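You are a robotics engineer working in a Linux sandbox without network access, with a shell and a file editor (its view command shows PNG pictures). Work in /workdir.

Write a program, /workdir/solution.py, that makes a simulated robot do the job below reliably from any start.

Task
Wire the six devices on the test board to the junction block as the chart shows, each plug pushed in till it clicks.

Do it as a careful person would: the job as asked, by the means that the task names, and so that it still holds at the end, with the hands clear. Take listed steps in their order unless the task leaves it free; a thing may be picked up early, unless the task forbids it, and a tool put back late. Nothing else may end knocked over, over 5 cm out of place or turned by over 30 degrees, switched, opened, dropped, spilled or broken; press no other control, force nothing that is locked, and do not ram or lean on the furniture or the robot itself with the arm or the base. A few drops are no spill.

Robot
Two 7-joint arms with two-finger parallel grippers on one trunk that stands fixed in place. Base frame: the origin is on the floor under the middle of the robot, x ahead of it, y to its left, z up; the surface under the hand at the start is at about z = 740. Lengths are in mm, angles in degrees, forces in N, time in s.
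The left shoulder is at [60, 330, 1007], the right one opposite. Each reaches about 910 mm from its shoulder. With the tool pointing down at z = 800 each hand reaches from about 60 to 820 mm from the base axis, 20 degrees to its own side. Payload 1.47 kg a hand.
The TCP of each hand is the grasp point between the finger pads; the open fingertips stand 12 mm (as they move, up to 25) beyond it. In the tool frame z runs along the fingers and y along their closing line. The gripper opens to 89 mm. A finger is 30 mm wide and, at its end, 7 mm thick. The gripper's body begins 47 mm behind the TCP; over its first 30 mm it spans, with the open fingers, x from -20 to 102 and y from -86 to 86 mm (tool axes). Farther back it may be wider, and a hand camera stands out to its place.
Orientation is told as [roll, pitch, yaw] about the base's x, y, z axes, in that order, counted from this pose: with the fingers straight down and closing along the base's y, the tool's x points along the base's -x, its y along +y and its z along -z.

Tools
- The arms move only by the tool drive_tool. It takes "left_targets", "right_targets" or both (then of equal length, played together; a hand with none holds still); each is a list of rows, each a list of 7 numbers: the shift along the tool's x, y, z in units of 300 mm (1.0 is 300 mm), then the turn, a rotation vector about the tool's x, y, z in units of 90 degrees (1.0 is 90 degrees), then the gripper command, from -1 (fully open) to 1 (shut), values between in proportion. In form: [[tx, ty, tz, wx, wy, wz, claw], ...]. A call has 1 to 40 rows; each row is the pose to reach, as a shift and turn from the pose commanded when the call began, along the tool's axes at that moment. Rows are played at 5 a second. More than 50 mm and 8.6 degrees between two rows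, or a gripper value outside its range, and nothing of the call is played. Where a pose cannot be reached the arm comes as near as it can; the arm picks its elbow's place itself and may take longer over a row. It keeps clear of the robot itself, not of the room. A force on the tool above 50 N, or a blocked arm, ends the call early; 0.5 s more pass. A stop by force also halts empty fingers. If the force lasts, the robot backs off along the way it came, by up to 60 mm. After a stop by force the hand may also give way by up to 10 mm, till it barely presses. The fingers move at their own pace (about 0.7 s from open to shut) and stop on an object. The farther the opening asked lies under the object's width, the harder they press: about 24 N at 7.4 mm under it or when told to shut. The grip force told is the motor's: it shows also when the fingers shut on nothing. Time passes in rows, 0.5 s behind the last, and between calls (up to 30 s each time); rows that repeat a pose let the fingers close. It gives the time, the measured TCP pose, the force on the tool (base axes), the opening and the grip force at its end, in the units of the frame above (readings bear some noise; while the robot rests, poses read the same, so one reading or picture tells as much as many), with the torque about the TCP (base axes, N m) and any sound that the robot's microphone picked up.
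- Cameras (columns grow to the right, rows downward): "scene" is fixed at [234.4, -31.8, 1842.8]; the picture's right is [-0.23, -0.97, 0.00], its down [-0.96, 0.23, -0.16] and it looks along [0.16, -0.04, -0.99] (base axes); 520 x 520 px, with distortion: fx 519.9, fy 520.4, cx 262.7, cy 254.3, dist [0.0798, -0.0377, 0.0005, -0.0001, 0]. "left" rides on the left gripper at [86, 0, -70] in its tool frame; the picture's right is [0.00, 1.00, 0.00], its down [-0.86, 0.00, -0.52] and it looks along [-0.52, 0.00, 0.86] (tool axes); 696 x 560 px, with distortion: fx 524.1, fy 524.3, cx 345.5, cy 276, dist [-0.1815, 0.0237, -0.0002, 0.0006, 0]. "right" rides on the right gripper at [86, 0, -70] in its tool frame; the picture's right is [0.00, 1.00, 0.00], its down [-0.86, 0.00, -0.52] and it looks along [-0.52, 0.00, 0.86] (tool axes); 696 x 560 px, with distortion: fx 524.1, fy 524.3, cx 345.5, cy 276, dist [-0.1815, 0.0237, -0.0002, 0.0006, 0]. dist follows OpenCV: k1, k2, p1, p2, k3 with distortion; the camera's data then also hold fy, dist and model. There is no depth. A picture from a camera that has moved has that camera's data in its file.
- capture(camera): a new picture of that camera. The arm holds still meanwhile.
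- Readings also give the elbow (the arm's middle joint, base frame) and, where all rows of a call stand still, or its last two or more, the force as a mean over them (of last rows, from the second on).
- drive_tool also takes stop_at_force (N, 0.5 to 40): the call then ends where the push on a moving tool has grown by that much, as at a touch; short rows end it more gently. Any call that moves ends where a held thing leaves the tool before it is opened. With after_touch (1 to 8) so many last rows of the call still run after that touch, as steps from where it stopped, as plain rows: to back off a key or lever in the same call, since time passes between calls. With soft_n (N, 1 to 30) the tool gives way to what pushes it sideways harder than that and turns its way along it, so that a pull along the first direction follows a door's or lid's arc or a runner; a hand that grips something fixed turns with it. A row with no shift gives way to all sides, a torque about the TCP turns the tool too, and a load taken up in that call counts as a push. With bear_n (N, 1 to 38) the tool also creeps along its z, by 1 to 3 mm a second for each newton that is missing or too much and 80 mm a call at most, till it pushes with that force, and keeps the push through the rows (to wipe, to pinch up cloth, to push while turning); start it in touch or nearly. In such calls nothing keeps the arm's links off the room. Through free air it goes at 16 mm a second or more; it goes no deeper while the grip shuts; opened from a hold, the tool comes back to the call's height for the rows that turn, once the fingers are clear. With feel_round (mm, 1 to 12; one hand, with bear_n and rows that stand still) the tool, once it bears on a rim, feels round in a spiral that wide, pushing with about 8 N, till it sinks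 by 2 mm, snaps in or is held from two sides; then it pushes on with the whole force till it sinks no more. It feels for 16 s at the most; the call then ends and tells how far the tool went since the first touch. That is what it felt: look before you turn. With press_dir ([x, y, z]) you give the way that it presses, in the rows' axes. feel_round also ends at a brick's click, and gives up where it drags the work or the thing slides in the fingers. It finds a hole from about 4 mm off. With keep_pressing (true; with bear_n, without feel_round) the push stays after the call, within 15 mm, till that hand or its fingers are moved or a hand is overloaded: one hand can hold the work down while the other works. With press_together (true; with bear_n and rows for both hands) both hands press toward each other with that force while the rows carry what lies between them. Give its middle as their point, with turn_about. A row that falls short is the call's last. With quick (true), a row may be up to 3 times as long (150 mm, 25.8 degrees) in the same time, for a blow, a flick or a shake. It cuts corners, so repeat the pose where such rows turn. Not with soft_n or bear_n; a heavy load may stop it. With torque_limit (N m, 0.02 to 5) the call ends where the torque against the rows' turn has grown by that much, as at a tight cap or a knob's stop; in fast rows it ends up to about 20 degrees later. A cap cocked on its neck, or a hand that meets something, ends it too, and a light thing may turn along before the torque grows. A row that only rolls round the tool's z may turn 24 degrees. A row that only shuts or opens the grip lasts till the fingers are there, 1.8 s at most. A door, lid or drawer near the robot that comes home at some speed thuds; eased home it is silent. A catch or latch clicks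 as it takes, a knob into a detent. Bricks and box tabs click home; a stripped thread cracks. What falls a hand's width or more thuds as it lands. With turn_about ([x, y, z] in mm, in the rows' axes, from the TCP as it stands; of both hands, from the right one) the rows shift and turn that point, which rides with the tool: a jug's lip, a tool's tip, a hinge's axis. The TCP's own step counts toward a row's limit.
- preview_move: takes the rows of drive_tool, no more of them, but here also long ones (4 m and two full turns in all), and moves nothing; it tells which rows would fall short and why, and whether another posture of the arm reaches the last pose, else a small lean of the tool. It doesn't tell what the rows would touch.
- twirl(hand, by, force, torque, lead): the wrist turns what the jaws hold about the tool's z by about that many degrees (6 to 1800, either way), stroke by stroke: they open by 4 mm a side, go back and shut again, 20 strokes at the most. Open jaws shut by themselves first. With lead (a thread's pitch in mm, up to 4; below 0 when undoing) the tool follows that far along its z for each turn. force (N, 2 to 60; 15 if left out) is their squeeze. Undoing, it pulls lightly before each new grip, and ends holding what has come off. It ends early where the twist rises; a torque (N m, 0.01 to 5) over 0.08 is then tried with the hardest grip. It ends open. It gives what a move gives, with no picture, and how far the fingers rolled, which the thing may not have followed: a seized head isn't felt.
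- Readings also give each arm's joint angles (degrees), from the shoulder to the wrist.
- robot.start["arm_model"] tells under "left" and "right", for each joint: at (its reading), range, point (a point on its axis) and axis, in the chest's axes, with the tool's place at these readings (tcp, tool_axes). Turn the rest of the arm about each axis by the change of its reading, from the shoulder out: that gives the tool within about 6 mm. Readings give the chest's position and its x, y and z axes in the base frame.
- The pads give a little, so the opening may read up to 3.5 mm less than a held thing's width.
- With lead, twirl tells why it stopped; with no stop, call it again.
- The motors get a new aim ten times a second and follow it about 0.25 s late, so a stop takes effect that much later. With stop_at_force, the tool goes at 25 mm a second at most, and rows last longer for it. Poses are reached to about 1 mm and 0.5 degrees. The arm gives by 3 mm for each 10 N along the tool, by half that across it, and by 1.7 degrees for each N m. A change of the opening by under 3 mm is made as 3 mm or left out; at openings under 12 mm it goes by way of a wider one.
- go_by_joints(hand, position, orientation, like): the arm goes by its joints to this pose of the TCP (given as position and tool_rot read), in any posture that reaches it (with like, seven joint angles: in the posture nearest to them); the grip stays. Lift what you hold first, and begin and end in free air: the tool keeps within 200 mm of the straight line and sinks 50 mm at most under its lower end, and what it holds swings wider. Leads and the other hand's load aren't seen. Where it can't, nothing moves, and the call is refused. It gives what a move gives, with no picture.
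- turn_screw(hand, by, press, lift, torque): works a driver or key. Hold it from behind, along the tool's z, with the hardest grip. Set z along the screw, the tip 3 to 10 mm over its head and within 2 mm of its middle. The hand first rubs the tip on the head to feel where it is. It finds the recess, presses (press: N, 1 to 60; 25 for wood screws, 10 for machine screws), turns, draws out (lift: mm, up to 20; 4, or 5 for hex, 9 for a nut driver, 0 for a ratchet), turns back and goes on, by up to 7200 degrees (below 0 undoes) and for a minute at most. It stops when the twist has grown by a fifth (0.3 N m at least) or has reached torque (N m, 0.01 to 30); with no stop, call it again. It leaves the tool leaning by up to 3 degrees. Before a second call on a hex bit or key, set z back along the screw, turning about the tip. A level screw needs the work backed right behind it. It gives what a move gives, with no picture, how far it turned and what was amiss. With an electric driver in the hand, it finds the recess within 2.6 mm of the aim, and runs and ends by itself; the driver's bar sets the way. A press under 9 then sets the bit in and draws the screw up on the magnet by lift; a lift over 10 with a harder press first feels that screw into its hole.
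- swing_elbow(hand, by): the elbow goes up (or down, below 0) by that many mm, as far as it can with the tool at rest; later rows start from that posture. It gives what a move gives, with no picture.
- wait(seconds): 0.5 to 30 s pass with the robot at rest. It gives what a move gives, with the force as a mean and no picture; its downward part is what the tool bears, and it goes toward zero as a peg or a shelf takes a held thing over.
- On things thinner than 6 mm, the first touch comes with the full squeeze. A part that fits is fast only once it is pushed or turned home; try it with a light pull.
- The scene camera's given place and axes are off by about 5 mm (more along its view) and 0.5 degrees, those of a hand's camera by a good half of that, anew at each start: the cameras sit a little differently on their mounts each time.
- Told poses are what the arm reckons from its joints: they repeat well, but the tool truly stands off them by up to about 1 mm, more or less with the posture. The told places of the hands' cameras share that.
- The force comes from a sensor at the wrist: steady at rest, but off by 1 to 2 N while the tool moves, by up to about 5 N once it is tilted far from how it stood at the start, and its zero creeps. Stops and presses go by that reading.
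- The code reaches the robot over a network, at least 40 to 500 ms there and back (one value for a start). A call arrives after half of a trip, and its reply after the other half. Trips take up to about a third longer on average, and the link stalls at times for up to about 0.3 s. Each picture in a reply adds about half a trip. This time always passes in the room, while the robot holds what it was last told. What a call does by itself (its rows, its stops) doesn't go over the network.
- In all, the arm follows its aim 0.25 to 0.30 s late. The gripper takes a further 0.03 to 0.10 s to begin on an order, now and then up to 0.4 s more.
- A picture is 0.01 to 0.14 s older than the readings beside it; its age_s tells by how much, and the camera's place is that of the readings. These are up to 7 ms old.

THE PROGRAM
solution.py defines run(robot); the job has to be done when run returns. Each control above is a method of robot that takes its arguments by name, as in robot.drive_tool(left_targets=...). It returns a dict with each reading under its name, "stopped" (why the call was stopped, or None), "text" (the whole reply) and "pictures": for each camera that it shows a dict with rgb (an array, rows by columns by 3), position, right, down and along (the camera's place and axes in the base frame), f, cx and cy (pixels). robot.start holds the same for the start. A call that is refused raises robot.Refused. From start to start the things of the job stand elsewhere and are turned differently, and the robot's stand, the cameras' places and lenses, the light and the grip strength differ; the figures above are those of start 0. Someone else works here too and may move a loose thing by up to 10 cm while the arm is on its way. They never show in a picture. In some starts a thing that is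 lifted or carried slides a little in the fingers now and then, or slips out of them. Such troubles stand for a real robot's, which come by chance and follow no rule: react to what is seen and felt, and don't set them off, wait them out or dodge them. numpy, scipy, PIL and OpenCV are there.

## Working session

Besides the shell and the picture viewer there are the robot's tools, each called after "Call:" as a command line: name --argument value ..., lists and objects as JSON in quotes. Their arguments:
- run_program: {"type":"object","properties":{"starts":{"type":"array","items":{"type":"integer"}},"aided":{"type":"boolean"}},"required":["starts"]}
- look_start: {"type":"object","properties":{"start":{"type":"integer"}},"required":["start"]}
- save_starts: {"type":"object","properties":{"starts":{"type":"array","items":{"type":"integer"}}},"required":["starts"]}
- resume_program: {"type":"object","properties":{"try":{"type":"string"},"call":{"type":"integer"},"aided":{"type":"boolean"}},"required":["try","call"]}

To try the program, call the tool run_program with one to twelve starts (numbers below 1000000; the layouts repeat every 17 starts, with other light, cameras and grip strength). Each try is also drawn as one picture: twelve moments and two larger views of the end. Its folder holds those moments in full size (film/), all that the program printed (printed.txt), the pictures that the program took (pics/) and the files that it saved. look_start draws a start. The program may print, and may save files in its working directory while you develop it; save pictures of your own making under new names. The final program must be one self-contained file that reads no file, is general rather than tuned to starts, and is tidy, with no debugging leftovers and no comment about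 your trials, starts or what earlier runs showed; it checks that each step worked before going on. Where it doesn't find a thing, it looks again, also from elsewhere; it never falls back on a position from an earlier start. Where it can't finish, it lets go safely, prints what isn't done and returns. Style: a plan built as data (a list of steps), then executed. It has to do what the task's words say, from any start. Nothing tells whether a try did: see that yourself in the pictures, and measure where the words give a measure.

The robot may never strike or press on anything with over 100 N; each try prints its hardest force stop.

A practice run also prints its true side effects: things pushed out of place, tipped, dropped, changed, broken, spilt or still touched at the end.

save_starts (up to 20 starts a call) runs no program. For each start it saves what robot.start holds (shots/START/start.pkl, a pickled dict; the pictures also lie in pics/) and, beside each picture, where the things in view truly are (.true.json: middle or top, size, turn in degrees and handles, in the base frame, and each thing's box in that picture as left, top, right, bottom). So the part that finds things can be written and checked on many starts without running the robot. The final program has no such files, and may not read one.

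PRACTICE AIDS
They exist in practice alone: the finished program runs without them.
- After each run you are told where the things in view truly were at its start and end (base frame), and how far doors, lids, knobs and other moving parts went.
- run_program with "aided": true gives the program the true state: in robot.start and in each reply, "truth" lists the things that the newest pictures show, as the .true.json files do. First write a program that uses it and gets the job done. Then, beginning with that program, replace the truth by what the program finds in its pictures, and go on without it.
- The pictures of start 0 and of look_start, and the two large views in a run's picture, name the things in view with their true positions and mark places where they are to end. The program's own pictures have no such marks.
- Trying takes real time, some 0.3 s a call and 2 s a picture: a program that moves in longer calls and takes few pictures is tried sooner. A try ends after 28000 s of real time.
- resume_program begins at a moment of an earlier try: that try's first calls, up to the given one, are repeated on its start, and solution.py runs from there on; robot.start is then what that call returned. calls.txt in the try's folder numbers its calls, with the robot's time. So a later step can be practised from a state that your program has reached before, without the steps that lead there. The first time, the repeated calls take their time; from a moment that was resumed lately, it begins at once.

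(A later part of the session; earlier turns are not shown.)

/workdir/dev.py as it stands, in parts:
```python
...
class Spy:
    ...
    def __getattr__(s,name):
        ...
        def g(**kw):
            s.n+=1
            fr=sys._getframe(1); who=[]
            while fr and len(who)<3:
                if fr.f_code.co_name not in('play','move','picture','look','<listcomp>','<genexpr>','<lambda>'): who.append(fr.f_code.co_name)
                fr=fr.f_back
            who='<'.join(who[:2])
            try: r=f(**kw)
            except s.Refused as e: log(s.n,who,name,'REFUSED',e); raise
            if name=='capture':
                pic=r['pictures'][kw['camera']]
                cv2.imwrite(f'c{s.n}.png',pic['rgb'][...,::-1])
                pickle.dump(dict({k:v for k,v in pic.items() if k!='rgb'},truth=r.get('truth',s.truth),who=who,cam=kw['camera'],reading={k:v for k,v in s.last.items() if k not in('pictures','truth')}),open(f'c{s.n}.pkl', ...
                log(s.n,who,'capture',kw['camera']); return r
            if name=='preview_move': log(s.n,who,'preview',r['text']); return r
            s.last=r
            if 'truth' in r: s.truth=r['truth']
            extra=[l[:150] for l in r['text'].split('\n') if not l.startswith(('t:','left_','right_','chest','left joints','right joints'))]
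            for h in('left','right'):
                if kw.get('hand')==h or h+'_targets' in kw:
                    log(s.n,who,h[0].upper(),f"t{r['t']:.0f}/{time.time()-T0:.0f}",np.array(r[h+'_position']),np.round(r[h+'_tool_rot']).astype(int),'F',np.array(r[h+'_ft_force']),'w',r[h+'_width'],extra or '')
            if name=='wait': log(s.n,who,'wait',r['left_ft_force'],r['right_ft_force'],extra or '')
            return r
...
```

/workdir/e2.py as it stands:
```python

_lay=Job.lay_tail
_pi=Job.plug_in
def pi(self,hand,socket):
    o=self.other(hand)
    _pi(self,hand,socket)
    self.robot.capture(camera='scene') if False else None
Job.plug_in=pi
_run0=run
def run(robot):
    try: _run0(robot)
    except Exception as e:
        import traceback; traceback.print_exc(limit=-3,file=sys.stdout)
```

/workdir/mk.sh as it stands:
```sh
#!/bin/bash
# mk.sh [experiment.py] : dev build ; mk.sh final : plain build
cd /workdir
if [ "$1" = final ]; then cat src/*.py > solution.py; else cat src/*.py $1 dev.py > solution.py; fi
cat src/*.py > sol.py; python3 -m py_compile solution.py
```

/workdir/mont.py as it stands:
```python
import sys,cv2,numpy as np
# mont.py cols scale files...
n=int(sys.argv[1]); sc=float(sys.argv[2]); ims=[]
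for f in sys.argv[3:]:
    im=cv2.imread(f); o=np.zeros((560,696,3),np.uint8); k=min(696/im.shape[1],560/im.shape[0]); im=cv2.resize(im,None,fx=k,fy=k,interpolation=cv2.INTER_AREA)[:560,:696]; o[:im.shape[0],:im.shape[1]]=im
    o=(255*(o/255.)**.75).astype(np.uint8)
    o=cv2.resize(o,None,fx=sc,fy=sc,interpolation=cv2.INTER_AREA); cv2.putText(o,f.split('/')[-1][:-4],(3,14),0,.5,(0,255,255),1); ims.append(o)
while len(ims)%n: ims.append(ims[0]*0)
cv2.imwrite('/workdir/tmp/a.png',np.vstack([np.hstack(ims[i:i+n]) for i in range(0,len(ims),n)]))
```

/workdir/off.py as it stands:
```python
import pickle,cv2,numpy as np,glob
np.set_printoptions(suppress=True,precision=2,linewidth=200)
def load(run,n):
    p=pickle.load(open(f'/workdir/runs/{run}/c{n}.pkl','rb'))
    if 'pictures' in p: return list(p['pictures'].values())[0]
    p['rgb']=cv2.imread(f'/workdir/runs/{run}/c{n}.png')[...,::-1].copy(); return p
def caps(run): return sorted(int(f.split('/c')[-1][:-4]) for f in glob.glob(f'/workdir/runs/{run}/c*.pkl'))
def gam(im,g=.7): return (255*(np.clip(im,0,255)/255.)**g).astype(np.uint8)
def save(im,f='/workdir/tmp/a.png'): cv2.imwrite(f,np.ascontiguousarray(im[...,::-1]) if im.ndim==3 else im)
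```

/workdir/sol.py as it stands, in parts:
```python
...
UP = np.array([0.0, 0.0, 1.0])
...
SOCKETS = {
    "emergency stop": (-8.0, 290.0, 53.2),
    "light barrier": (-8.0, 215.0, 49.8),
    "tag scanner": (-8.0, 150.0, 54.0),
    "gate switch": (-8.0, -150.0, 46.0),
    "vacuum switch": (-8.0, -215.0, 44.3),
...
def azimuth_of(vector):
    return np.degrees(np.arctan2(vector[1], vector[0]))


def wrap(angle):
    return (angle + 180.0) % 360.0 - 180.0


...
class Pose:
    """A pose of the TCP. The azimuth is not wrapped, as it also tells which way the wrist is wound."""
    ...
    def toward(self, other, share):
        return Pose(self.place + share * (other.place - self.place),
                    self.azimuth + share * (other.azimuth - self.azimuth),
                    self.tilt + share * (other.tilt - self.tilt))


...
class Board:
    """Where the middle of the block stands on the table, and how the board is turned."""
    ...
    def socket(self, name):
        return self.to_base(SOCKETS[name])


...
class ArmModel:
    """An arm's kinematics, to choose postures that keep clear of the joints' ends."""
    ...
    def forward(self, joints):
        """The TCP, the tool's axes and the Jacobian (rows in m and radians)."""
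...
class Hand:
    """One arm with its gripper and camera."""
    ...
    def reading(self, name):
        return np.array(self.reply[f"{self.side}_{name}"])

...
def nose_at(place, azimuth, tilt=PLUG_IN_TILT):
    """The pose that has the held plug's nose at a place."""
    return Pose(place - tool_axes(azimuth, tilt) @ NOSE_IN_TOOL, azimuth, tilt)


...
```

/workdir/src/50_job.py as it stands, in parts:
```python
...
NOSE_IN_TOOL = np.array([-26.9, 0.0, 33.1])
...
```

View /workdir/tmp/a.png

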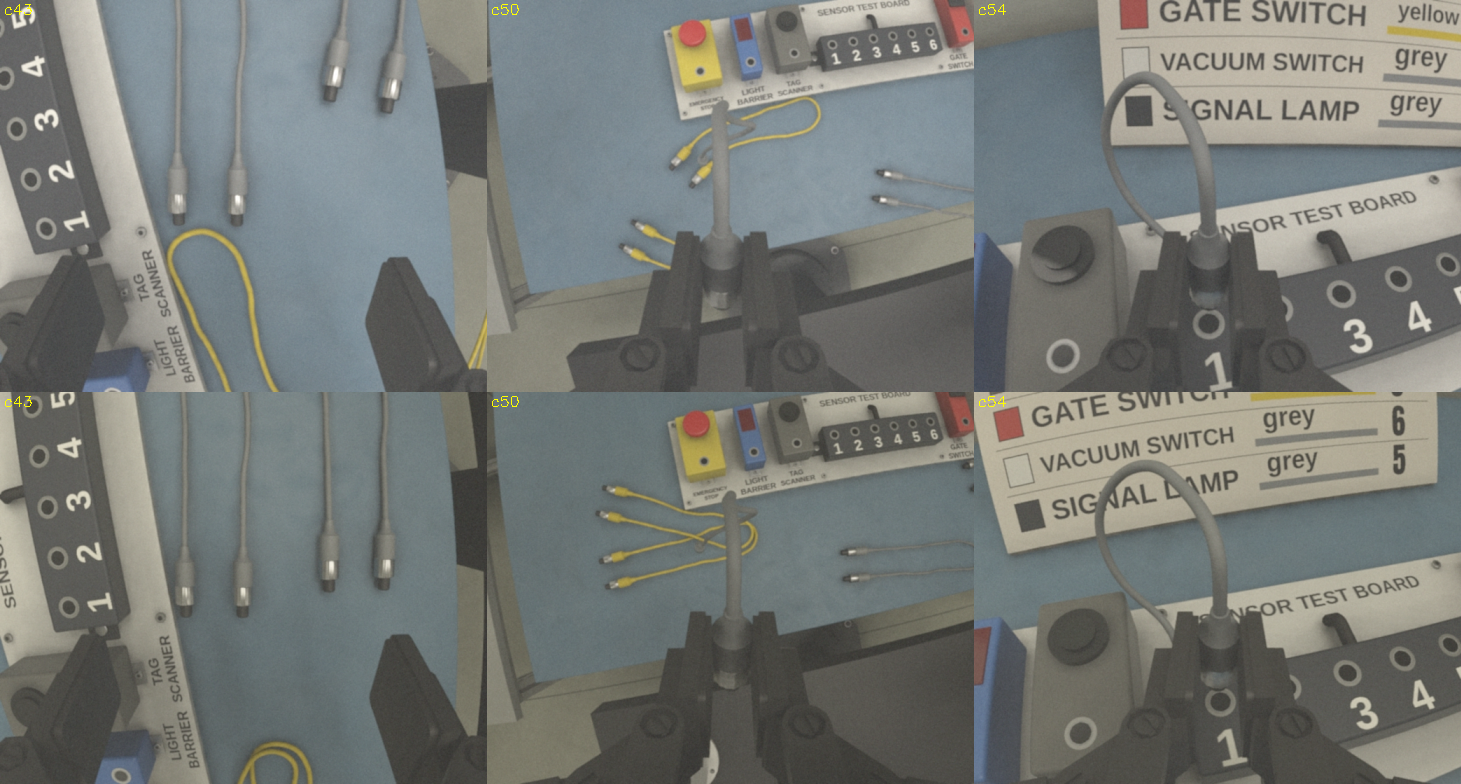

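View /workdir/runs/008_start7/film.png

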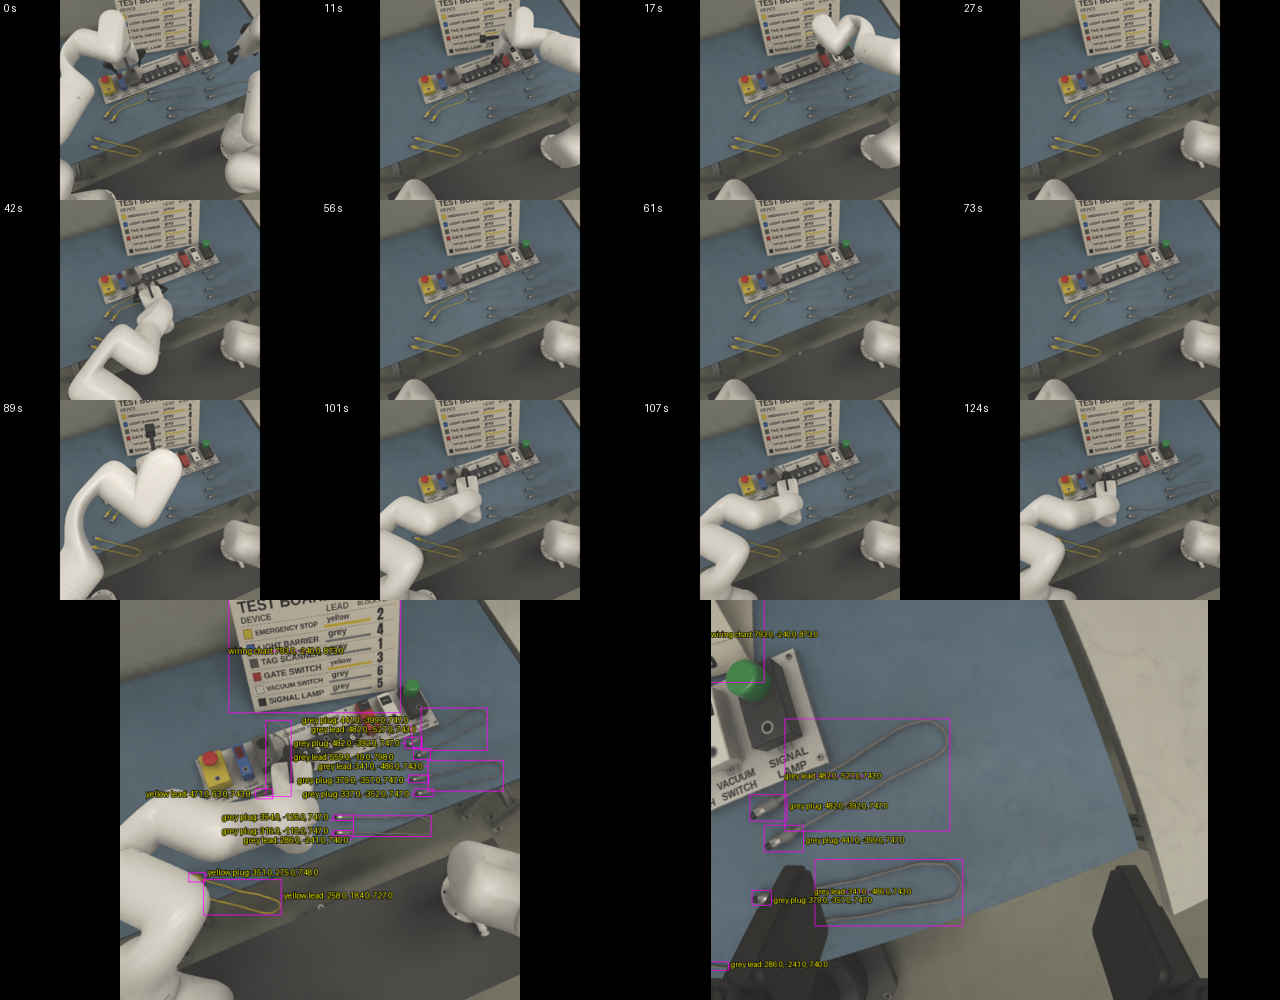

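```bash
cd /workdir && tail -n 6 runs/008_start7/calls.txt | cut -c1-300; python3 - <<'EOF'
import pickle
for r in ('008_start7','008_start10'):
    p=pickle.load(open(f'/workdir/runs/{r}/c54.pkl','rb')); print(p['reading']['text'])
EOF
```

```text
53 101.4 s drive_tool
54 101.5 s capture
55 102.8 s drive_tool
56 104.4 s drive_tool
57 107.0 s drive_tool
58 123.8 s drive_tool
t: 101.4
left_position: [546.3, -61.0, 846.5]
left_tool_rot: [-0.9, 70.1, 167.1]
left_ft_force: [-0.3, -0.9, -0.5]
left_ft_torque: [-0.08, -0.06, 0.15]
left_width: 14.8
left_finger_force: 28.1
left_joint angles: [36.4, 27.5, 11.9, 121.4, -131.5, 49.6, 150.8]
left_elbow: [198.9, 214.0, 1243.0]
right_position: [380.3, -599.6, 1070.2]
right_tool_rot: [0.0, 30.9, 160.0]
right_ft_force: [-0.3, 0.8, 0.3]
right_ft_torque: [-0.08, -0.02, -0.06]
right_width: 88.8
right_finger_force: 0.1
right_joint angles: [-39.0, -33.0, -5.2, 141.0, 13.4, 44.2, -31.5]
right_elbow: [-32.8, -260.8, 1281.2]
left joints allow a turn about the tool's z of: [360.0, -30.0]
chest position: [0.1, 0.0, 1007.0]
chest axes: [[1.0, 0.0, 0.0], [0.0, 1.0, 0.0], [0.0, 0.0, 1.0]]
t: 118.8
left_position: [495.8, -9.1, 846.2]
left_tool_rot: [-0.4, 70.0, 167.5]
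left_ft_force: [1.4, 1.2, -0.3]
left_ft_torque: [-0.08, 0.06, -0.2]
left_width: 14.8
left_finger_force: 27.8
left_joint angles: [-57.9, -89.3, 100.0, 143.4, -18.1, -35.4, 107.5]
left_elbow: [-52.0, 54.0, 1002.1]
right_position: [379.8, -600.2, 1070.3]
right_tool_rot: [0.0, 31.1, 159.9]
right_ft_force: [-0.6, -0.2, -0.5]
right_ft_torque: [0.02, -0.1, 0.01]
right_width: 88.9
right_finger_force: 0.2
right_joint angles: [-38.9, -33.0, -5.4, 141.1, 13.4, 43.9, -31.4]
right_elbow: [-32.9, -260.9, 1280.9]
left joints allow a turn about the tool's z of: [0.0, -170.0]
chest position: [0.1, -0.2, 1006.9]
chest axes: [[1.0, 0.0, 0.0], [0.0, 1.0, 0.0], [0.0, 0.0, 1.0]]
```

```bash
cd /workdir && cat > k1.py <<'EOF'
from sol import *
from off import *
import pickle
st=pickle.load(open('shots/7/start.pkl','rb'))
A={s:ArmModel(st['arm_model'][s],np.array(st['chest position'])) for s in('left','right')}
def chain(a,j):
    turns = Rotation.from_rotvec(a.axes * (np.radians(j) - a.rest)[:, None]).as_matrix()
    turn, shift, points, axes = np.eye(3), np.zeros(3), [], []
    for point, axis, own in zip(a.points, a.axes, turns):
        points.append(turn @ point + shift); axes.append(turn @ axis)
        shift = shift + turn @ (point - own @ point); turn = turn @ own
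    return np.array(points),np.array(axes),turn@a.tcp+shift,turn@a.tool
if __name__=='__main__':
    for s in A:
        p,ax,t,R=chain(A[s],np.zeros(7)); print(s); print(np.hstack([p,ax])); print(t); print(R)
    for j in ([36.4, 27.5, 11.9, 121.4, -131.5, 49.6, 150.8],[-57.9, -89.3, 100.0, 143.4, -18.1, -35.4, 107.5],[ 84,59,-43,146,35,-56,40]):
        p,ax,t,R=chain(A['left'],j); print(np.hstack([p,ax])[3:]); print(t)
EOF
python3 k1.py; python3 mont.py 2 0.8 runs/008_start7/film/{08,11}*.png runs/008_start10/film/{09,11}*.png
```

```text
left
[[  60.1   330.   1007.      0.      0.     -1.  ]
 [  60.1   330.   1007.     -0.      1.      0.  ]
 [  60.08  329.96 1299.99   -0.      0.     -1.  ]
 [ 112.59  330.04 1300.04   -0.      1.      0.  ]
 [  35.11  329.95 1642.52   -0.      0.     -1.  ]
 [  35.11  329.95 1642.52   -0.      1.      0.  ]
 [ -40.86  329.98 1739.58    0.      0.     -1.  ]]
[ -40.81  330.02 1889.38]
[[-1.  0. -0.]
 [-0. -1. -0.]
 [-0. -0.  1.]]
right
[[  60.1  -330.   1007.      0.      0.      1.  ]
 [  60.1  -330.   1007.      0.      1.      0.  ]
 [  60.11 -329.98 1299.97    0.      0.      1.  ]
 [ 112.58 -329.99 1299.96    0.      1.      0.  ]
 [  35.03 -329.99 1642.47    0.     -0.      1.  ]
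 [  35.03 -329.99 1642.47    0.      1.      0.  ]
 [ -40.96 -329.98 1739.48    0.     -0.      1.  ]]
[ -40.93 -329.98 1889.28]
[[-1. -0.  0.]
 [ 0. -1. -0.]
 [ 0. -0.  1.]]
[[ 199.29  213.98 1243.2     0.73    0.68   -0.1 ]
 [ 349.23   18.15  993.28   -0.3     0.44    0.85]
 [ 349.23   18.15  993.28   -0.02   -0.89    0.45]
 [ 408.77  -31.93  897.68   -0.92    0.19    0.34]]
[546.58 -60.93 846.61]
[[ -51.81   54.17 1001.53    0.15   -0.08    0.98]
 [ 291.68  108.05  952.41   -0.92   -0.37    0.11]
 [ 291.68  108.05  952.41    0.26   -0.37    0.89]
 [ 358.01   19.86  897.49   -0.92    0.2     0.34]]
[495.64  -9.49 846.16]
[[ 124.06   64.31 1125.08    0.69    0.43    0.58]
 [ 286.    191.83  840.81   -0.33   -0.54    0.78]
 [ 286.    191.83  840.81    0.2     0.77    0.61]
 [ 396.83  143.87  865.49   -0.95   -0.01    0.31]]
[539.03 145.17 818.38]
```

View /workdir/tmp/a.png

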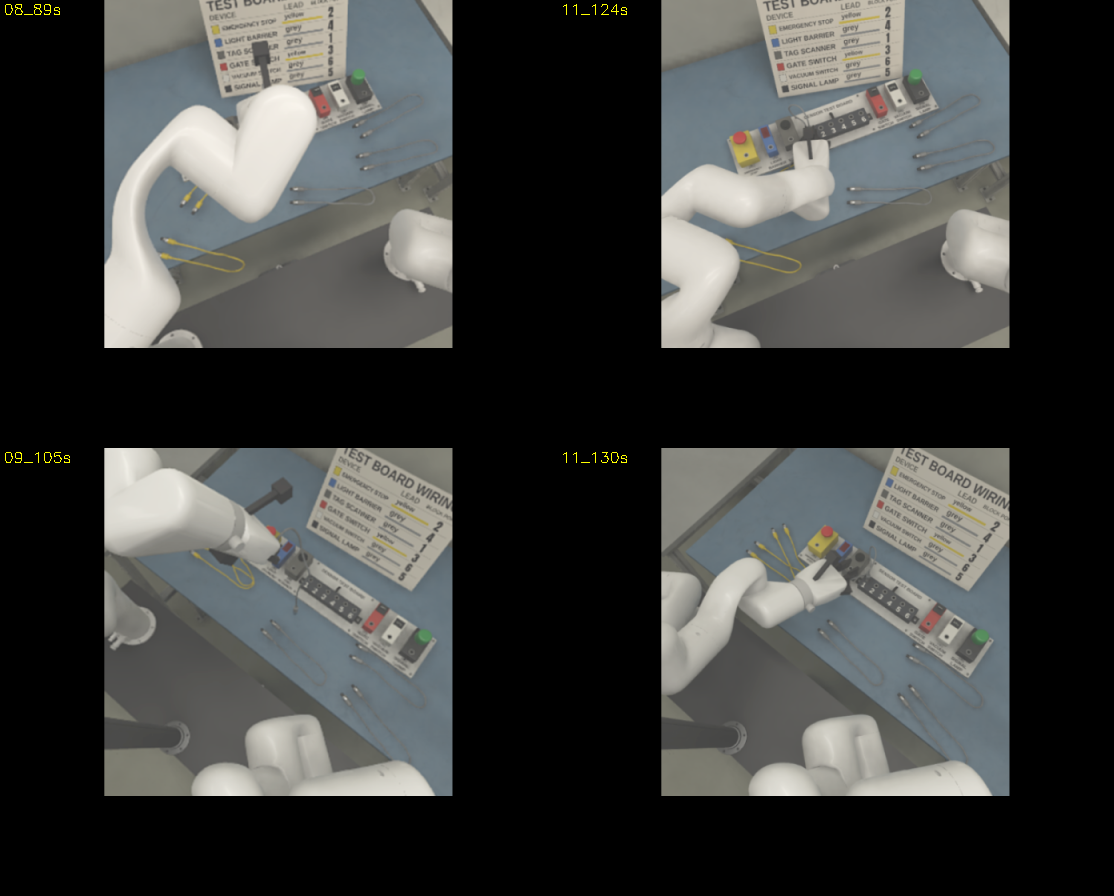

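```bash
cd /workdir
cat > e3.py <<'EOF'

def run(robot):
    h=Hand(robot,'left'); h.opening=0.0
    p0=h.pose; az=p0.azimuth
    def show(tag):
        n=h.place+h.axes@NOSE_IN_TOOL
        rv=Rotation.from_matrix(h.axes@p0.axes.T).as_rotvec(degrees=True)
        print(tag,'nose',n-n0,'rot',rv,'F',h.reading('ft_force'),'T',np.round(h.reading('ft_torque')*100).astype(int),[l for l in h.reply['text'].split('\n') if 'heard' in l or 'went' in l] or '')
    n0=h.place+h.axes@NOSE_IN_TOOL-8*UP
    def raw(shift,**kw):
        # shift in base axes from the commanded pose
        h.reply=robot.drive_tool(left_targets=[[*(p0.axes.T@shift/300),0,0,0,1]]*kw.pop('n',2),**kw)
    raw(-6*UP); show('-6')
    tot=2
    for i in range(12):
        d=-2*UP if i<3 else -2*p0.axes[:,0]
        raw(d); show(i)
        if 'snap' in h.reply['text'] or h.reading('ft_force')[2]>32: break
    for k in range(16):
        raw(3*p0.axes[:,0] if k<7 else 3*UP); show('up')
        if (h.place+h.axes@NOSE_IN_TOOL-n0)[2]>2: break
EOF
./mk.sh e3.py
```

```text
(no output)
```

Call:
resume_program --try "008_start7" --call 55 --aided true

```text
start 7: the program ran to its end; ended at 123 s after 20 calls; force stops 0; side effects: tb grey4 a is still touched; picture: runs/009_start7/film.png
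truly, at the start (base frame, mm): yellow lead middle [260.0, 182.0, 727.0]; yellow plug middle [319.0, 301.0, 747.0], turned -38.0 degrees; yellow plug middle [351.0, 275.0, 747.0], turned -39.0 degrees; grey lead middle [286.0, -241.0, 740.0]; grey plug middle [316.0, -110.0, 747.0], turned -22.0 degrees; grey plug middle [354.0, -126.0, 747.0], turned -22.0 degrees; grey lead middle [341.0, -486.0, 743.0]; grey plug middle [337.0, -352.0, 747.0], turned 172.0 degrees; grey plug middle [379.0, -357.0, 747.0], turned 171.0 degrees; yellow lead middle [471.0, 63.0, 743.0]; yellow plug middle [415.0, 172.0, 747.0], turned 38.0 degrees; yellow plug middle [448.0, 197.0, 747.0], turned -143.0 degrees; grey lead middle [429.0, -189.0, 743.0]; grey plug middle [440.0, -55.0, 747.0], turned 166.0 degrees; grey plug middle [481.0, -65.0, 747.0], turned 164.0 degrees; grey lead middle [482.0, -527.0, 743.0]
truly, at the end (base frame, mm): yellow lead middle [258.0, 184.0, 727.0]; yellow plug middle [351.0, 275.0, 748.0], turned -41.0 degrees; grey lead middle [286.0, -241.0, 740.0]; grey plug middle [316.0, -110.0, 747.0], turned -22.0 degrees; grey plug middle [354.0, -126.0, 747.0], turned -22.0 degrees; grey lead middle [341.0, -486.0, 743.0]; grey plug middle [337.0, -352.0, 747.0], turned 172.0 degrees; grey plug middle [379.0, -357.0, 747.0], turned 171.0 degrees; yellow lead middle [471.0, 63.0, 743.0]; yellow plug middle [415.0, 172.0, 747.0], turned 38.0 degrees; yellow plug middle [448.0, 197.0, 747.0], turned -143.0 degrees; grey lead middle [562.0, -19.0, 798.0]; grey plug middle [569.0, -66.0, 808.0], turned -19.0 degrees; grey plug middle [410.0, 96.0, 748.0], turned 54.0 degrees; grey lead middle [482.0, -527.0, 743.0]; grey plug middle [441.0, -399.0, 747.0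], turned -171.0 degrees
-6 nose [-0.   0.2  2.3] rot [ 0.3 -0.1  0. ] F [-0.5 -0.9 -0.5] T [-9 -9 15] 
0 nose [-0.3  0.1  0. ] rot [ 0.3 -0.1  0.1] F [-0.4 -0.9 -0.5] T [-8 -9 14] 
1 nose [ 0.1  0.3 -1.1] rot [ 0.3 -0.2  0.1] F [-0.2 -0.4  1.9] T [ -7 -13  17] 
2 nose [ 0.3  0.2 -2.5] rot [ 0.4 -0.3  0.3] F [-1.2  0.8  4.8] T [  0 -12  26] 
3 nose [ 0.3  0.3 -2.7] rot [ 0.2 -0.5  0.1] F [-0.3 -0.4  5.3] T [ -5 -15  21] 
4 nose [ 0.3  0.2 -4.2] rot [ 0.3 -0.6  0.3] F [-0.8  1.   6.9] T [ -1 -18  24] 
5 nose [ 0.4  0.1 -4.6] rot [ 0.2 -0.8  0.3] F [-0.3  1.1  9. ] T [ -3 -23  23] 
6 nose [ 0.2  0.2 -5. ] rot [ 0.2 -0.9  0.3] F [-1.   1.6 10.5] T [ -2 -26  25] 
7 nose [ 0.3  0.2 -5.2] rot [ 0.  -1.1  0.3] F [-0.3  1.1 11.5] T [ -3 -30  25] 
8 nose [ 0.2  0.1 -5.5] rot [-0.1 -1.3  0.3] F [ 0.1  1.1 13.2] T [ -4 -34  24] 
9 nose [ 0.2 -0.  -5.9] rot [-0.1 -1.5  0.4] F [-0.5  1.8 15.2] T [ -4 -36  23] 
10 nose [ -0.5   0.5 -10. ] rot [-0.1 -1.3  0.3] F [ 1.8  0.1 12.1] T [ -8 -33  24] ['heard: snap']
up nose [ -0.5   0.6 -10.1] rot [ 0.  -0.9  0.3] F [ 1.5 -0.1  8.2] T [ -7 -26  23] 
up nose [ -0.6   0.5 -10. ] rot [ 0.1 -0.7  0.2] F [ 2.9 -1.2  5. ] T [ -9 -25  23] 
up nose [ -0.7   0.7 -10.1] rot [ 0.3 -0.4  0.2] F [ 3.3 -1.7  1.4] T [ -8 -17  22] 
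up nose [ -0.9   0.7 -10. ] rot [0.4 0.  0.1] F [ 3.6 -2.3 -2.6] T [ -9 -10  21] 
up nose [ -1.6   0.8 -10. ] rot [ 0.5  0.4 -0. ] F [ 2.6 -2.8 -5.8] T [-10  -1  15] 
up nose [-1.4  0.7 -6.5] rot [0.6 0.8 0.1] F [-2.2 -0.6 -9.5] T [ 1 25 21] 
up nose [ 1.3 -0.7  1.1] rot [0.1 0.1 0.1] F [-0.3 -1.2 -0.5] T [-7 -8 19] ['heard: pop']
up nose [ 1.4 -0.8  3.2] rot [0.2 0.1 0.1] F [-0.4 -0.7 -0.6] T [ -9 -12  13]
```

```bash
cd /workdir
cat > k2.py <<'EOF'
from k1 import *
def ik(a,pose,seed,w5=1.0):
    lim=a.limits; mid=lim.mean(1); half=(lim[:,1]-lim[:,0])/2
    def res(j):
        tcp,axes,J=a.forward(j)
        near=np.maximum(np.abs(j-mid)-(half-np.radians(25)),0)
        return np.concatenate([(tcp-pose.place)/10,30*Rotation.from_matrix(axes@pose.axes.T).as_rotvec(),[0.3*j[2],0.3*w5*j[4]],2*near])
    f=least_squares(res,np.radians(seed),bounds=lim.T); return np.degrees(f.x),f.cost
def low(a,j):
    p,ax,t,R=chain(a,j); return p[5,2]-65*abs(ax[5,2])-45*np.sqrt(1-ax[5,2]**2)-740
if __name__=='__main__':
  for o in((518,0),(518,-100),(568,-150),(618,50)):
    b=Board(np.array([*o,740.]),0); print(o)
    for name in('emergency stop','tag scanner','port 1','port 6','gate switch','signal lamp'):
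        for s in A:
            if 'port' not in name and (SOCKETS[name][1]>0)!=(s=='left'): continue
            a=A[s]; hd=azimuth_of(b.socket(name)-a.shoulder); az=np.clip(hd,-12,12) if 'port' in name else np.clip(hd,-30,30)
            pose=nose_at(b.socket(name)-10*UP,az); sg=-1 if s=='left' else 1
            j,c=ik(a,pose,[sg*hd,20,0,150,0,-60,0])
            print('  ',name[:9],s[0],round(hd),j.round().astype(int),round(c,2),round(low(a,j)))
EOF
python3 k2.py
```

```text
(518, 0)
   emergency l -5 [-68  95  63 161  -8 -89 -86] 0.29 83
   tag scann l -22 [ 22  43   0 155   0 -88   0] 0.21 49
   port 1 l -28 [ 68  50 -23 147  30 -71  24] 0.02 20
   port 1 r 42 [ 52  55  13 113  53 -70 -18] 0.04 21
   port 6 l -42 [ 52  55  13 113  53 -70 -18] 0.04 21
   port 6 r 28 [ 68  50 -23 147  30 -71  24] 0.02 19
   gate swit r 22 [ 22  45   0 154   0 -89   0] 0.23 41
   signal la r 5 [-68  95  61 160 -10 -88 -86] 0.27 74
(518, -100)
   emergency l -17 [ 18  44  -1 157   0 -91   1] 0.27 48
   tag scann l -32 [ 51  45 -18 148   4 -80  14] 0.07 38
   port 1 l -37 [ 55  49   3 129  46 -70  -3] 0.03 32
   port 1 r 35 [ 58  48  -4 135  42 -70   4] 0.02 31
   port 6 l -48 [ 53  68  25  83  58 -70 -40] 0.06 21
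   port 6 r 18 [ 95  93 -62 158   8 -76  87] 0.08 71
   gate swit r 10 [-63  95  62 160  -9 -88 -86] 0.26 75
   signal la r -8 [-81  95  61 160  -9 -88 -86] 0.27 73
(568, -150)
   emergency l -21 [ 21  43   0 147   0 -80   0] 0.06 48
   tag scann l -33 [ 37  45  -1 135   6 -70   1] 0.0 48
   port 1 l -38 [ 48  55  10 112  47 -66 -17] 0.03 22
   port 1 r 28 [ 48  48  -7 136  29 -71   7] 0.01 28
   port 6 l -48 [ 54  88  42  40  52 -65 -68] 0.06 46
   port 6 r 11 [ 11  46   0 148   0 -84   0] 0.13 35
   gate swit r 3 [  3  45   0 151   0 -86   0] 0.17 41
   signal la r -12 [-12  45   0 149   0 -85   0] 0.14 39
(618, 50)
   emergency l 1 [ -1  44   0 144   0 -78   0] 0.04 48
   tag scann l -13 [ 13  44   0 142   0 -75   0] 0.02 49
   port 1 l -19 [ 33  48  -8 135  13 -71   7] 0.0 28
   port 1 r 40 [ 42  68  23  83  50 -62 -39] 0.04 21
   port 6 l -33 [ 45  55   4 111  40 -61 -13] 0.02 24
   port 6 r 28 [ 40  51   0 123  30 -65  -3] 0.01 31
   gate swit r 23 [ 23  47   0 135   0 -72   0] 0.0 41
   signal la r 9 [  9  46   0 142   0 -78   0] 0.04 39
```

```bash
cd /workdir && cat > k3.py <<'EOF'
from k1 import *
from k2 import low
def ik(a,pose,seed):
    lim=a.limits; mid=lim.mean(1); half=(lim[:,1]-lim[:,0])/2
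    def res(j):
        tcp,axes,J=a.forward(j)
        near=np.maximum(np.abs(j-mid)-(half-np.radians(35)),0)
        return np.concatenate([(tcp-pose.place)/10,30*Rotation.from_matrix(axes@pose.axes.T).as_rotvec(),[0.2*j[2]],2*near])
    f=least_squares(res,np.radians(seed),bounds=lim.T,max_nfev=60); return np.degrees(f.x),f.cost
for o in((518,0),(518,-100),(618,50)):
    b=Board(np.array([*o,740.]),0); print(o)
    for name in('emergency stop','tag scanner','port 1','port 6'):
        s='left'
        a=A[s]; hd=azimuth_of(b.socket(name)-a.shoulder)
        for az in ((-15,0,15) if 'port' in name else (-40,-20,0,20,40)):
            pose=nose_at(b.socket(name)-10*UP,az); sg=-1 if s=='left' else 1
            r=[ik(a,pose,[sg*hd+d,20,-d,140,j5,j6,-j5]) for d in(-30,30) for j5,j6 in((0,-60),(120,60),(-120,60))]
            best=[min([x for x in r if (x[0][5]>0)==f] or [(np.zeros(7),9)],key=lambda x:x[1]) for f in(False,True)]
            print('  ',name[:6],round(hd),az,*[f"{j.round().astype(int)} c{c:.2f} low{low(a,j):.0f} elb{chain(a,j)[0][3].round().astype(int)}" for j,c in best])
EOF
time python3 k3.py
```

```text
(518, 0)
   emerge -5 -40 [-51  45  19 147 -70 -60 -15] c0.00 low36 elb[ 226  510 1177] [  62   52  -75  157  135  103 -142] c0.11 low146 elb[ 216  142 1178]
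   emerge -5 -20 [-71  66  50 163 -24 -66 -61] c0.22 low50 elb[ 190  583 1096] [  78   30  -75  164  157   72 -149] c0.44 low155 elb[ 143  187 1255]
   emerge -5 0 [ 81  85 -59 163  10 -80  80] c0.46 low74 elb[ 151   46 1004] [ -79   30   75  164 -174   62  148] c0.99 low155 elb[ 142  476 1253]
   emerge -5 20 [ 67  48 -29 156  50 -63  31] c0.08 low32 elb[ 180  109 1167] [ -59   39   75  162 -143   87  145] c0.20 low150 elb[ 204  473 1225]
   emerge -5 40 [ 58  47 -14 135  88 -60   1] c0.00 low47 elb[ 202  127 1171] [ -46   65   77  151 -131  119  141] c0.05 low145 elb[ 286  489 1119]
   tag sc -22 -40 [-42  55  41 156 -32 -64 -42] c0.08 low36 elb[ 277  481 1144] [  86   32  -69  157  152   73 -147] c0.22 low153 elb[ 122  162 1245]
   tag sc -22 -20 [ 90  84 -62 156   5 -83  76] c0.41 low69 elb[ 105   36 1012] [ -52   26   68  157 -175   57  153] c1.25 low165 elb[ 188  413 1263]
   tag sc -22 0 [ 82  50 -33 153  41 -62  33] c0.04 low33 elb[ 126   84 1161] [ -40   35   70  156 -147   78  145] c0.14 low151 elb[ 232  409 1236]
   tag sc -22 20 [ 70  47 -13 133  81 -60   1] c0.00 low48 elb[ 156  100 1170] [ -28   57   74  147 -131  108  141] c0.03 low145 elb[ 308  407 1153]
   tag sc -22 40 [ 74  57 -21 104 117 -60 -27] c0.00 low33 elb[ 154   73 1124] [106  46 -59 131 -53  41 141] c0.02 low145 elb[  41   96 1190]
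   port 1 -28 -15 [ 97  70 -53 151  17 -63  61] c0.04 low37 elb[  69   40 1076] [ -30   34   59  151 -161   67  147] c0.33 low140 elb[ 245  383 1234]
   port 1 -28 0 [ 76  50 -22 140  54 -60  17] c0.00 low22 elb[ 139   86 1159] [ -23   44   64  147 -142   85  142] c0.03 low134 elb[ 281  373 1202]
   port 1 -28 15 [ 71  52 -11 123  82 -60  -5] c0.00 low30 elb[ 154   85 1148] [ -16   57   68  139 -131  105  141] c0.03 low131 elb[ 321  355 1148]
   port 6 -42 -15 [ 68  52  -7 119  51 -60  -4] c0.00 low31 elb[ 163   87 1144] [   7   43   48  128 -141   71  141] c0.02 low132 elb[ 278  264 1199]
   port 6 -42 0 [ 72  59  -5  99  80 -60 -22] c0.00 low20 elb[ 150   67 1113] [  18   46   46  119 -124   82  141] c0.01 low132 elb[ 274  221 1184]
   port 6 -42 15 [ 81  74 -21  67 118 -60 -48] c0.00 low26 elb[ 127   42 1041] [ 88  46 -31 106 -73  50 142] c0.01 low133 elb[  94   88 1178]
(518, -100)
   emerge -17 -40 [-44  50  32 155 -44 -63 -33] c0.06 low32 elb[ 262  485 1162] [  80   36  -72  159  146   81 -145] c0.17 low151 elb[ 141  156 1234]
   emerge -17 -20 [-54  85  61 159  -7 -83 -77] c0.45 low71 elb[ 272  539 1007] [  94   26  -71  160  175   58 -153] c1.14 low162 elb[  99  184 1263]
   emerge -17 0 [ 85  58 -43 159  30 -64  47] c0.12 low38 elb[ 118   66 1132] [ -50   32   71  160 -153   73  147] c0.29 low153 elb[ 207  425 1248]
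   emerge -17 20 [ 69  46 -16 141  73 -60   9] c0.00 low40 elb[ 161  106 1175] [ -37   53   74  152 -133  103  141] c0.06 low145 elb[ 285  434 1172]
   emerge -17 40 [ 69  53 -17 115 108 -60 -18] c0.00 low35 elb[ 170   89 1143] [110  52 -67 138 -51  31 140] c0.03 low144 elb[  21   86 1173]
   tag sc -32 -40 [-40  83  65 151  -4 -68 -78] c0.07 low73 elb[ 316  482 1020] [  97   34  -63  149  167   60 -145] c0.49 low152 elb[  83  141 1236]
   tag sc -32 -20 [ 99  68 -56 151  13 -63  59] c0.04 low50 elb[  59   44 1089] [ -29   33   63  149 -161   63  146] c0.32 low152 elb[ 241  378 1239]
   tag sc -32 0 [ 75  47 -16 135  61 -60   7] c0.00 low42 elb[ 138   94 1171] [ -18   45   66  144 -137   87  141] c0.03 low145 elb[ 285  354 1200]
   tag sc -32 20 [ 76  54 -13 109  98 -60 -20] c0.00 low35 elb[ 139   73 1136] [  -7   60   69  131 -123  111  141] c0.03 low146 elb[ 327  313 1138]
   tag sc -32 40 [ 81  73 -34  72 142 -66 -52] c0.03 low43 elb[ 137   46 1049] [ 85  41 -31 112 -58  63 141] c0.01 low146 elb[ 108  108 1199]
   port 1 -37 -15 [ 77  51 -22 134  41 -60  16] c0.00 low22 elb[ 138   83 1154] [  -7   39   53  138 -148   70  144] c0.06 low136 elb[ 271  313 1216]
   port 1 -37 0 [ 72  53  -9 118  70 -60  -7] c0.00 low28 elb[ 150   81 1143] [  -1   48   58  132 -133   87  141] c0.02 low132 elb[ 297  292 1183]
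   port 1 -37 15 [ 76  61 -12  96  99 -60 -27] c0.00 low19 elb[ 139   60 1104] [   7   56   59  121 -121  101  141] c0.02 low132 elb[ 311  255 1149]
   port 6 -48 -15 [ 69  62   0  90  66 -56 -26] c0.00 low19 elb[ 161   65 1096] [  35   44   29  108 -128   62  141] c0.01 low132 elb[ 241  172 1184]
   port 6 -48 0 [ 75  78  -8  53 101 -60 -53] c0.00 low30 elb[ 142   44 1015] [ 63  46   1  96 -98  59 140] c0.00 low131 elb[ 171  108 1171]
   port 6 -48 15 [ 70  90   6  27  99 -75 -65] c8.39 low52 elb[154  52 957] [ 68  55   0  81 -81  71 133] c0.00 low122 elb[ 163   80 1131]
(618, 50)
   emerge 1 -40 [-40  50  10 120 -78 -60   9] c0.00 low40 elb[ 265  488 1154] [  40   48  -63  135  128   94 -141] c0.02 low145 elb[ 271  216 1184]
   emerge 1 -20 [-47  49  28 141 -38 -61 -21] c0.00 low33 elb[ 248  498 1165] [  50   36  -59  144  148   71 -144] c0.07 low149 elb[ 219  212 1229]
   emerge 1 0 [-31  49  31 144  -1 -77 -24] c0.18 low33 elb[ 289  438 1163] [  68   39  -63  144  175   52 -141] c1.01 low151 elb[ 181  161 1220]
   emerge 1 20 [ 48  50 -32 143  33 -61  26] c0.01 low32 elb[ 251  160 1160] [ -53   35   59  144 -150   68  145] c0.10 low150 elb[ 211  455 1232]
   emerge 1 40 [ 37  50 -10 122  74 -60  -6] c0.00 low42 elb[ 270  182 1158] [ -43   47   63  136 -130   91  141] c0.02 low145 elb[ 261  454 1188]
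   tag sc -13 -40 [-24  47  16 133 -51 -60  -7] c0.00 low42 elb[ 293  420 1169] [  60   40  -59  139  141   76 -141] c0.02 low147 elb[ 204  172 1215]
   tag sc -13 -20 [-48  73  60 144  -4 -67 -64] c0.05 low55 elb[ 285  516 1067] [  74   37  -59  142  168   56 -143] c0.52 low150 elb[ 158  151 1224]
   tag sc -13 0 [ 67  56 -43 143  19 -61  39] c0.01 low35 elb[ 198  101 1137] [ -40   35   57  142 -158   62  145] c0.24 low151 elb[ 234  420 1231]
   tag sc -13 20 [ 49  48 -11 126  63 -60  -2] c0.00 low47 elb[ 233  144 1163] [ -29   43   60  137 -134   83  141] c0.02 low146 elb[ 274  398 1203]
   tag sc -13 40 [ 54  59 -14  97 102 -60 -28] c0.00 low33 elb[ 233  113 1114] [ 88  53 -60 122 -61  30 141] c0.02 low146 elb[ 114   83 1164]
   port 1 -19 -15 [ 72  70 -54 137   4 -68  55] c0.06 low32 elb[ 189   71 1078] [ -37   42   55  136 -172   53  143] c0.68 low135 elb[ 259  428 1206]
   port 1 -19 0 [ 56  51 -22 132  35 -61  16] c0.00 low22 elb[ 221  126 1152] [ -23   38   50  135 -151   66  145] c0.10 low137 elb[ 267  373 1217]
   port 1 -19 15 [ 51  53  -8 117  65 -60  -7] c0.00 low28 elb[ 232  128 1142] [ -17   46   54  130 -134   81  141] c0.02 low132 elb[ 293  358 1190]
   port 6 -33 -15 [ 47  54   0 114  35 -60  -7] c0.00 low28 elb[ 243  136 1138] [   4   42   38  119 -150   56  144] c0.08 low135 elb[ 283  283 1198]
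   port 6 -33 0 [ 55  59   0  98  64 -58 -22] c0.00 low20 elb[ 222  103 1111] [  14   44   36  114 -130   67  141] c0.01 low132 elb[ 280  245 1189]
   port 6 -33 15 [ 62  72  -7  68  96 -60 -44] c0.00 low23 elb[ 206   74 1049] [  36   45   17  102 -106   68  141] c0.00 low132 elb[ 246  175 1181]
real	0m10.695s
user	0m10.836s
sys	0m0.052s
```

```bash
cd /workdir && sed -i "s/'w',r\[h+'_width'\],extra or '')/'w',r[h+'_width'],'j',np.round(r[h+'_joint angles']).astype(int),extra or '')/" dev.py && cat > k4.py <<'EOF'
from k1 import *
from k2 import low
def drift(a,j,poses,W=np.ones(7),n=40):
    j=np.radians(j); out=[]; worst=1e9
    for p,q in zip(poses,poses[1:]):
        for s in np.linspace(0,1,n):
            aim=p.toward(q,s)
            for _ in range(2):
                tcp,axes,J=a.forward(j)
                miss=np.append((aim.place-tcp)/1000,Rotation.from_matrix(aim.axes@axes.T).as_rotvec())
                Jw=J*W; j=j+W*(Jw.T@np.linalg.solve(Jw@Jw.T+1e-5*np.eye(6),miss))
            worst=min(worst,np.degrees(np.minimum(j-a.limits[:,0],a.limits[:,1]-j).min()))
        out.append(np.degrees(j))
    return np.array(out),worst
def P(x,y,z,t,yaw): return Pose(np.array([x,y,z],float),wrap(yaw-180),t)
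if __name__=='__main__':
    print(drift(A['right'],[14,5,-7,124,26,44,-76],[P(560,-224,916,20,-115),P(559,-300,916,20,115),P(526,-371,901,31,180),P(475,-262,852,65,180),P(475,-261,970,65,180)])[0].round())
    print('obs 16 6 -5 121 -25 50 91 | 24 -9 -31 152 -7 6 -2 | 11 29 9 166 20 -80 1 | 13 -12 14 172 32 -46 -8')
    print(drift(A['left'],[36,25,2,98,14,40,-37],[P(562,-81,915,20,115),P(562,-5,915,20,-115),P(530,66,900,31,180),P(477,-43,851,65,180),P(477,-43,970,65,180)])[0].round())
    print('obs 66 37 -35 82 1 70 100 | 69 7 -39 132 -35 20 63 | 100 29 -48 127 -97 33 150 | 107 7 -53 129 -90 43 127')
    print(drift(A['left'],[54,39,-2,95,-17,60,-41],[P(437,-67,770,-20,76),P(437,-67,890,-20,76),P(383,-56,1210,31,168),P(344,145,1210,31,168),P(334,95,1210,31,168),P(354,-22,1030,31,168),P(507,-53,926,70,168),P(546,-61,846,70,168)])[0].round())
    print('obs 36.4, 27.5, 11.9, 121.4, -131.5, 49.6, 150.8')
EOF
python3 k4.py
```

```text
[[ 16.   6.  -6. 121. -25.  50.  91.]
 [ 26.  -9. -33. 152.  -8.   5.  -1.]
 [ 10.  29.  11. 166.  20. -81.   0.]
 [ 12. -12.  15. 172.  31. -47.  -8.]]
obs 16 6 -5 121 -25 50 91 | 24 -9 -31 152 -7 6 -2 | 11 29 9 166 20 -80 1 | 13 -12 14 172 32 -46 -8
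[[ 66.  37. -36.  82.   1.  70. 100.]
 [ 72.   7. -41. 132. -35.  19.  63.]
 [100.  29. -48. 127. -97.  34. 150.]
 [107.   7. -53. 129. -90.  43. 127.]]
obs 66 37 -35 82 1 70 100 | 69 7 -39 132 -35 20 63 | 100 29 -48 127 -97 33 150 | 107 7 -53 129 -90 43 127
[[  54.   29.   -1.   90.  -15.   74.  -45.]
 [  53.  -10.    6.   98.  -22.   72.   50.]
 [  51.  -44.   -4.  124.  -21.   75.   36.]
 [  52.  -39.    1.  121.  -20.   74.   42.]
 [  50.  -19.    8.  135.  -27.   45.   62.]
 [  36.   12.   15.  129. -122.   45.  143.]
 [  35.   28.   13.  122. -132.   50.  151.]]
obs 36.4, 27.5, 11.9, 121.4, -131.5, 49.6, 150.8
```

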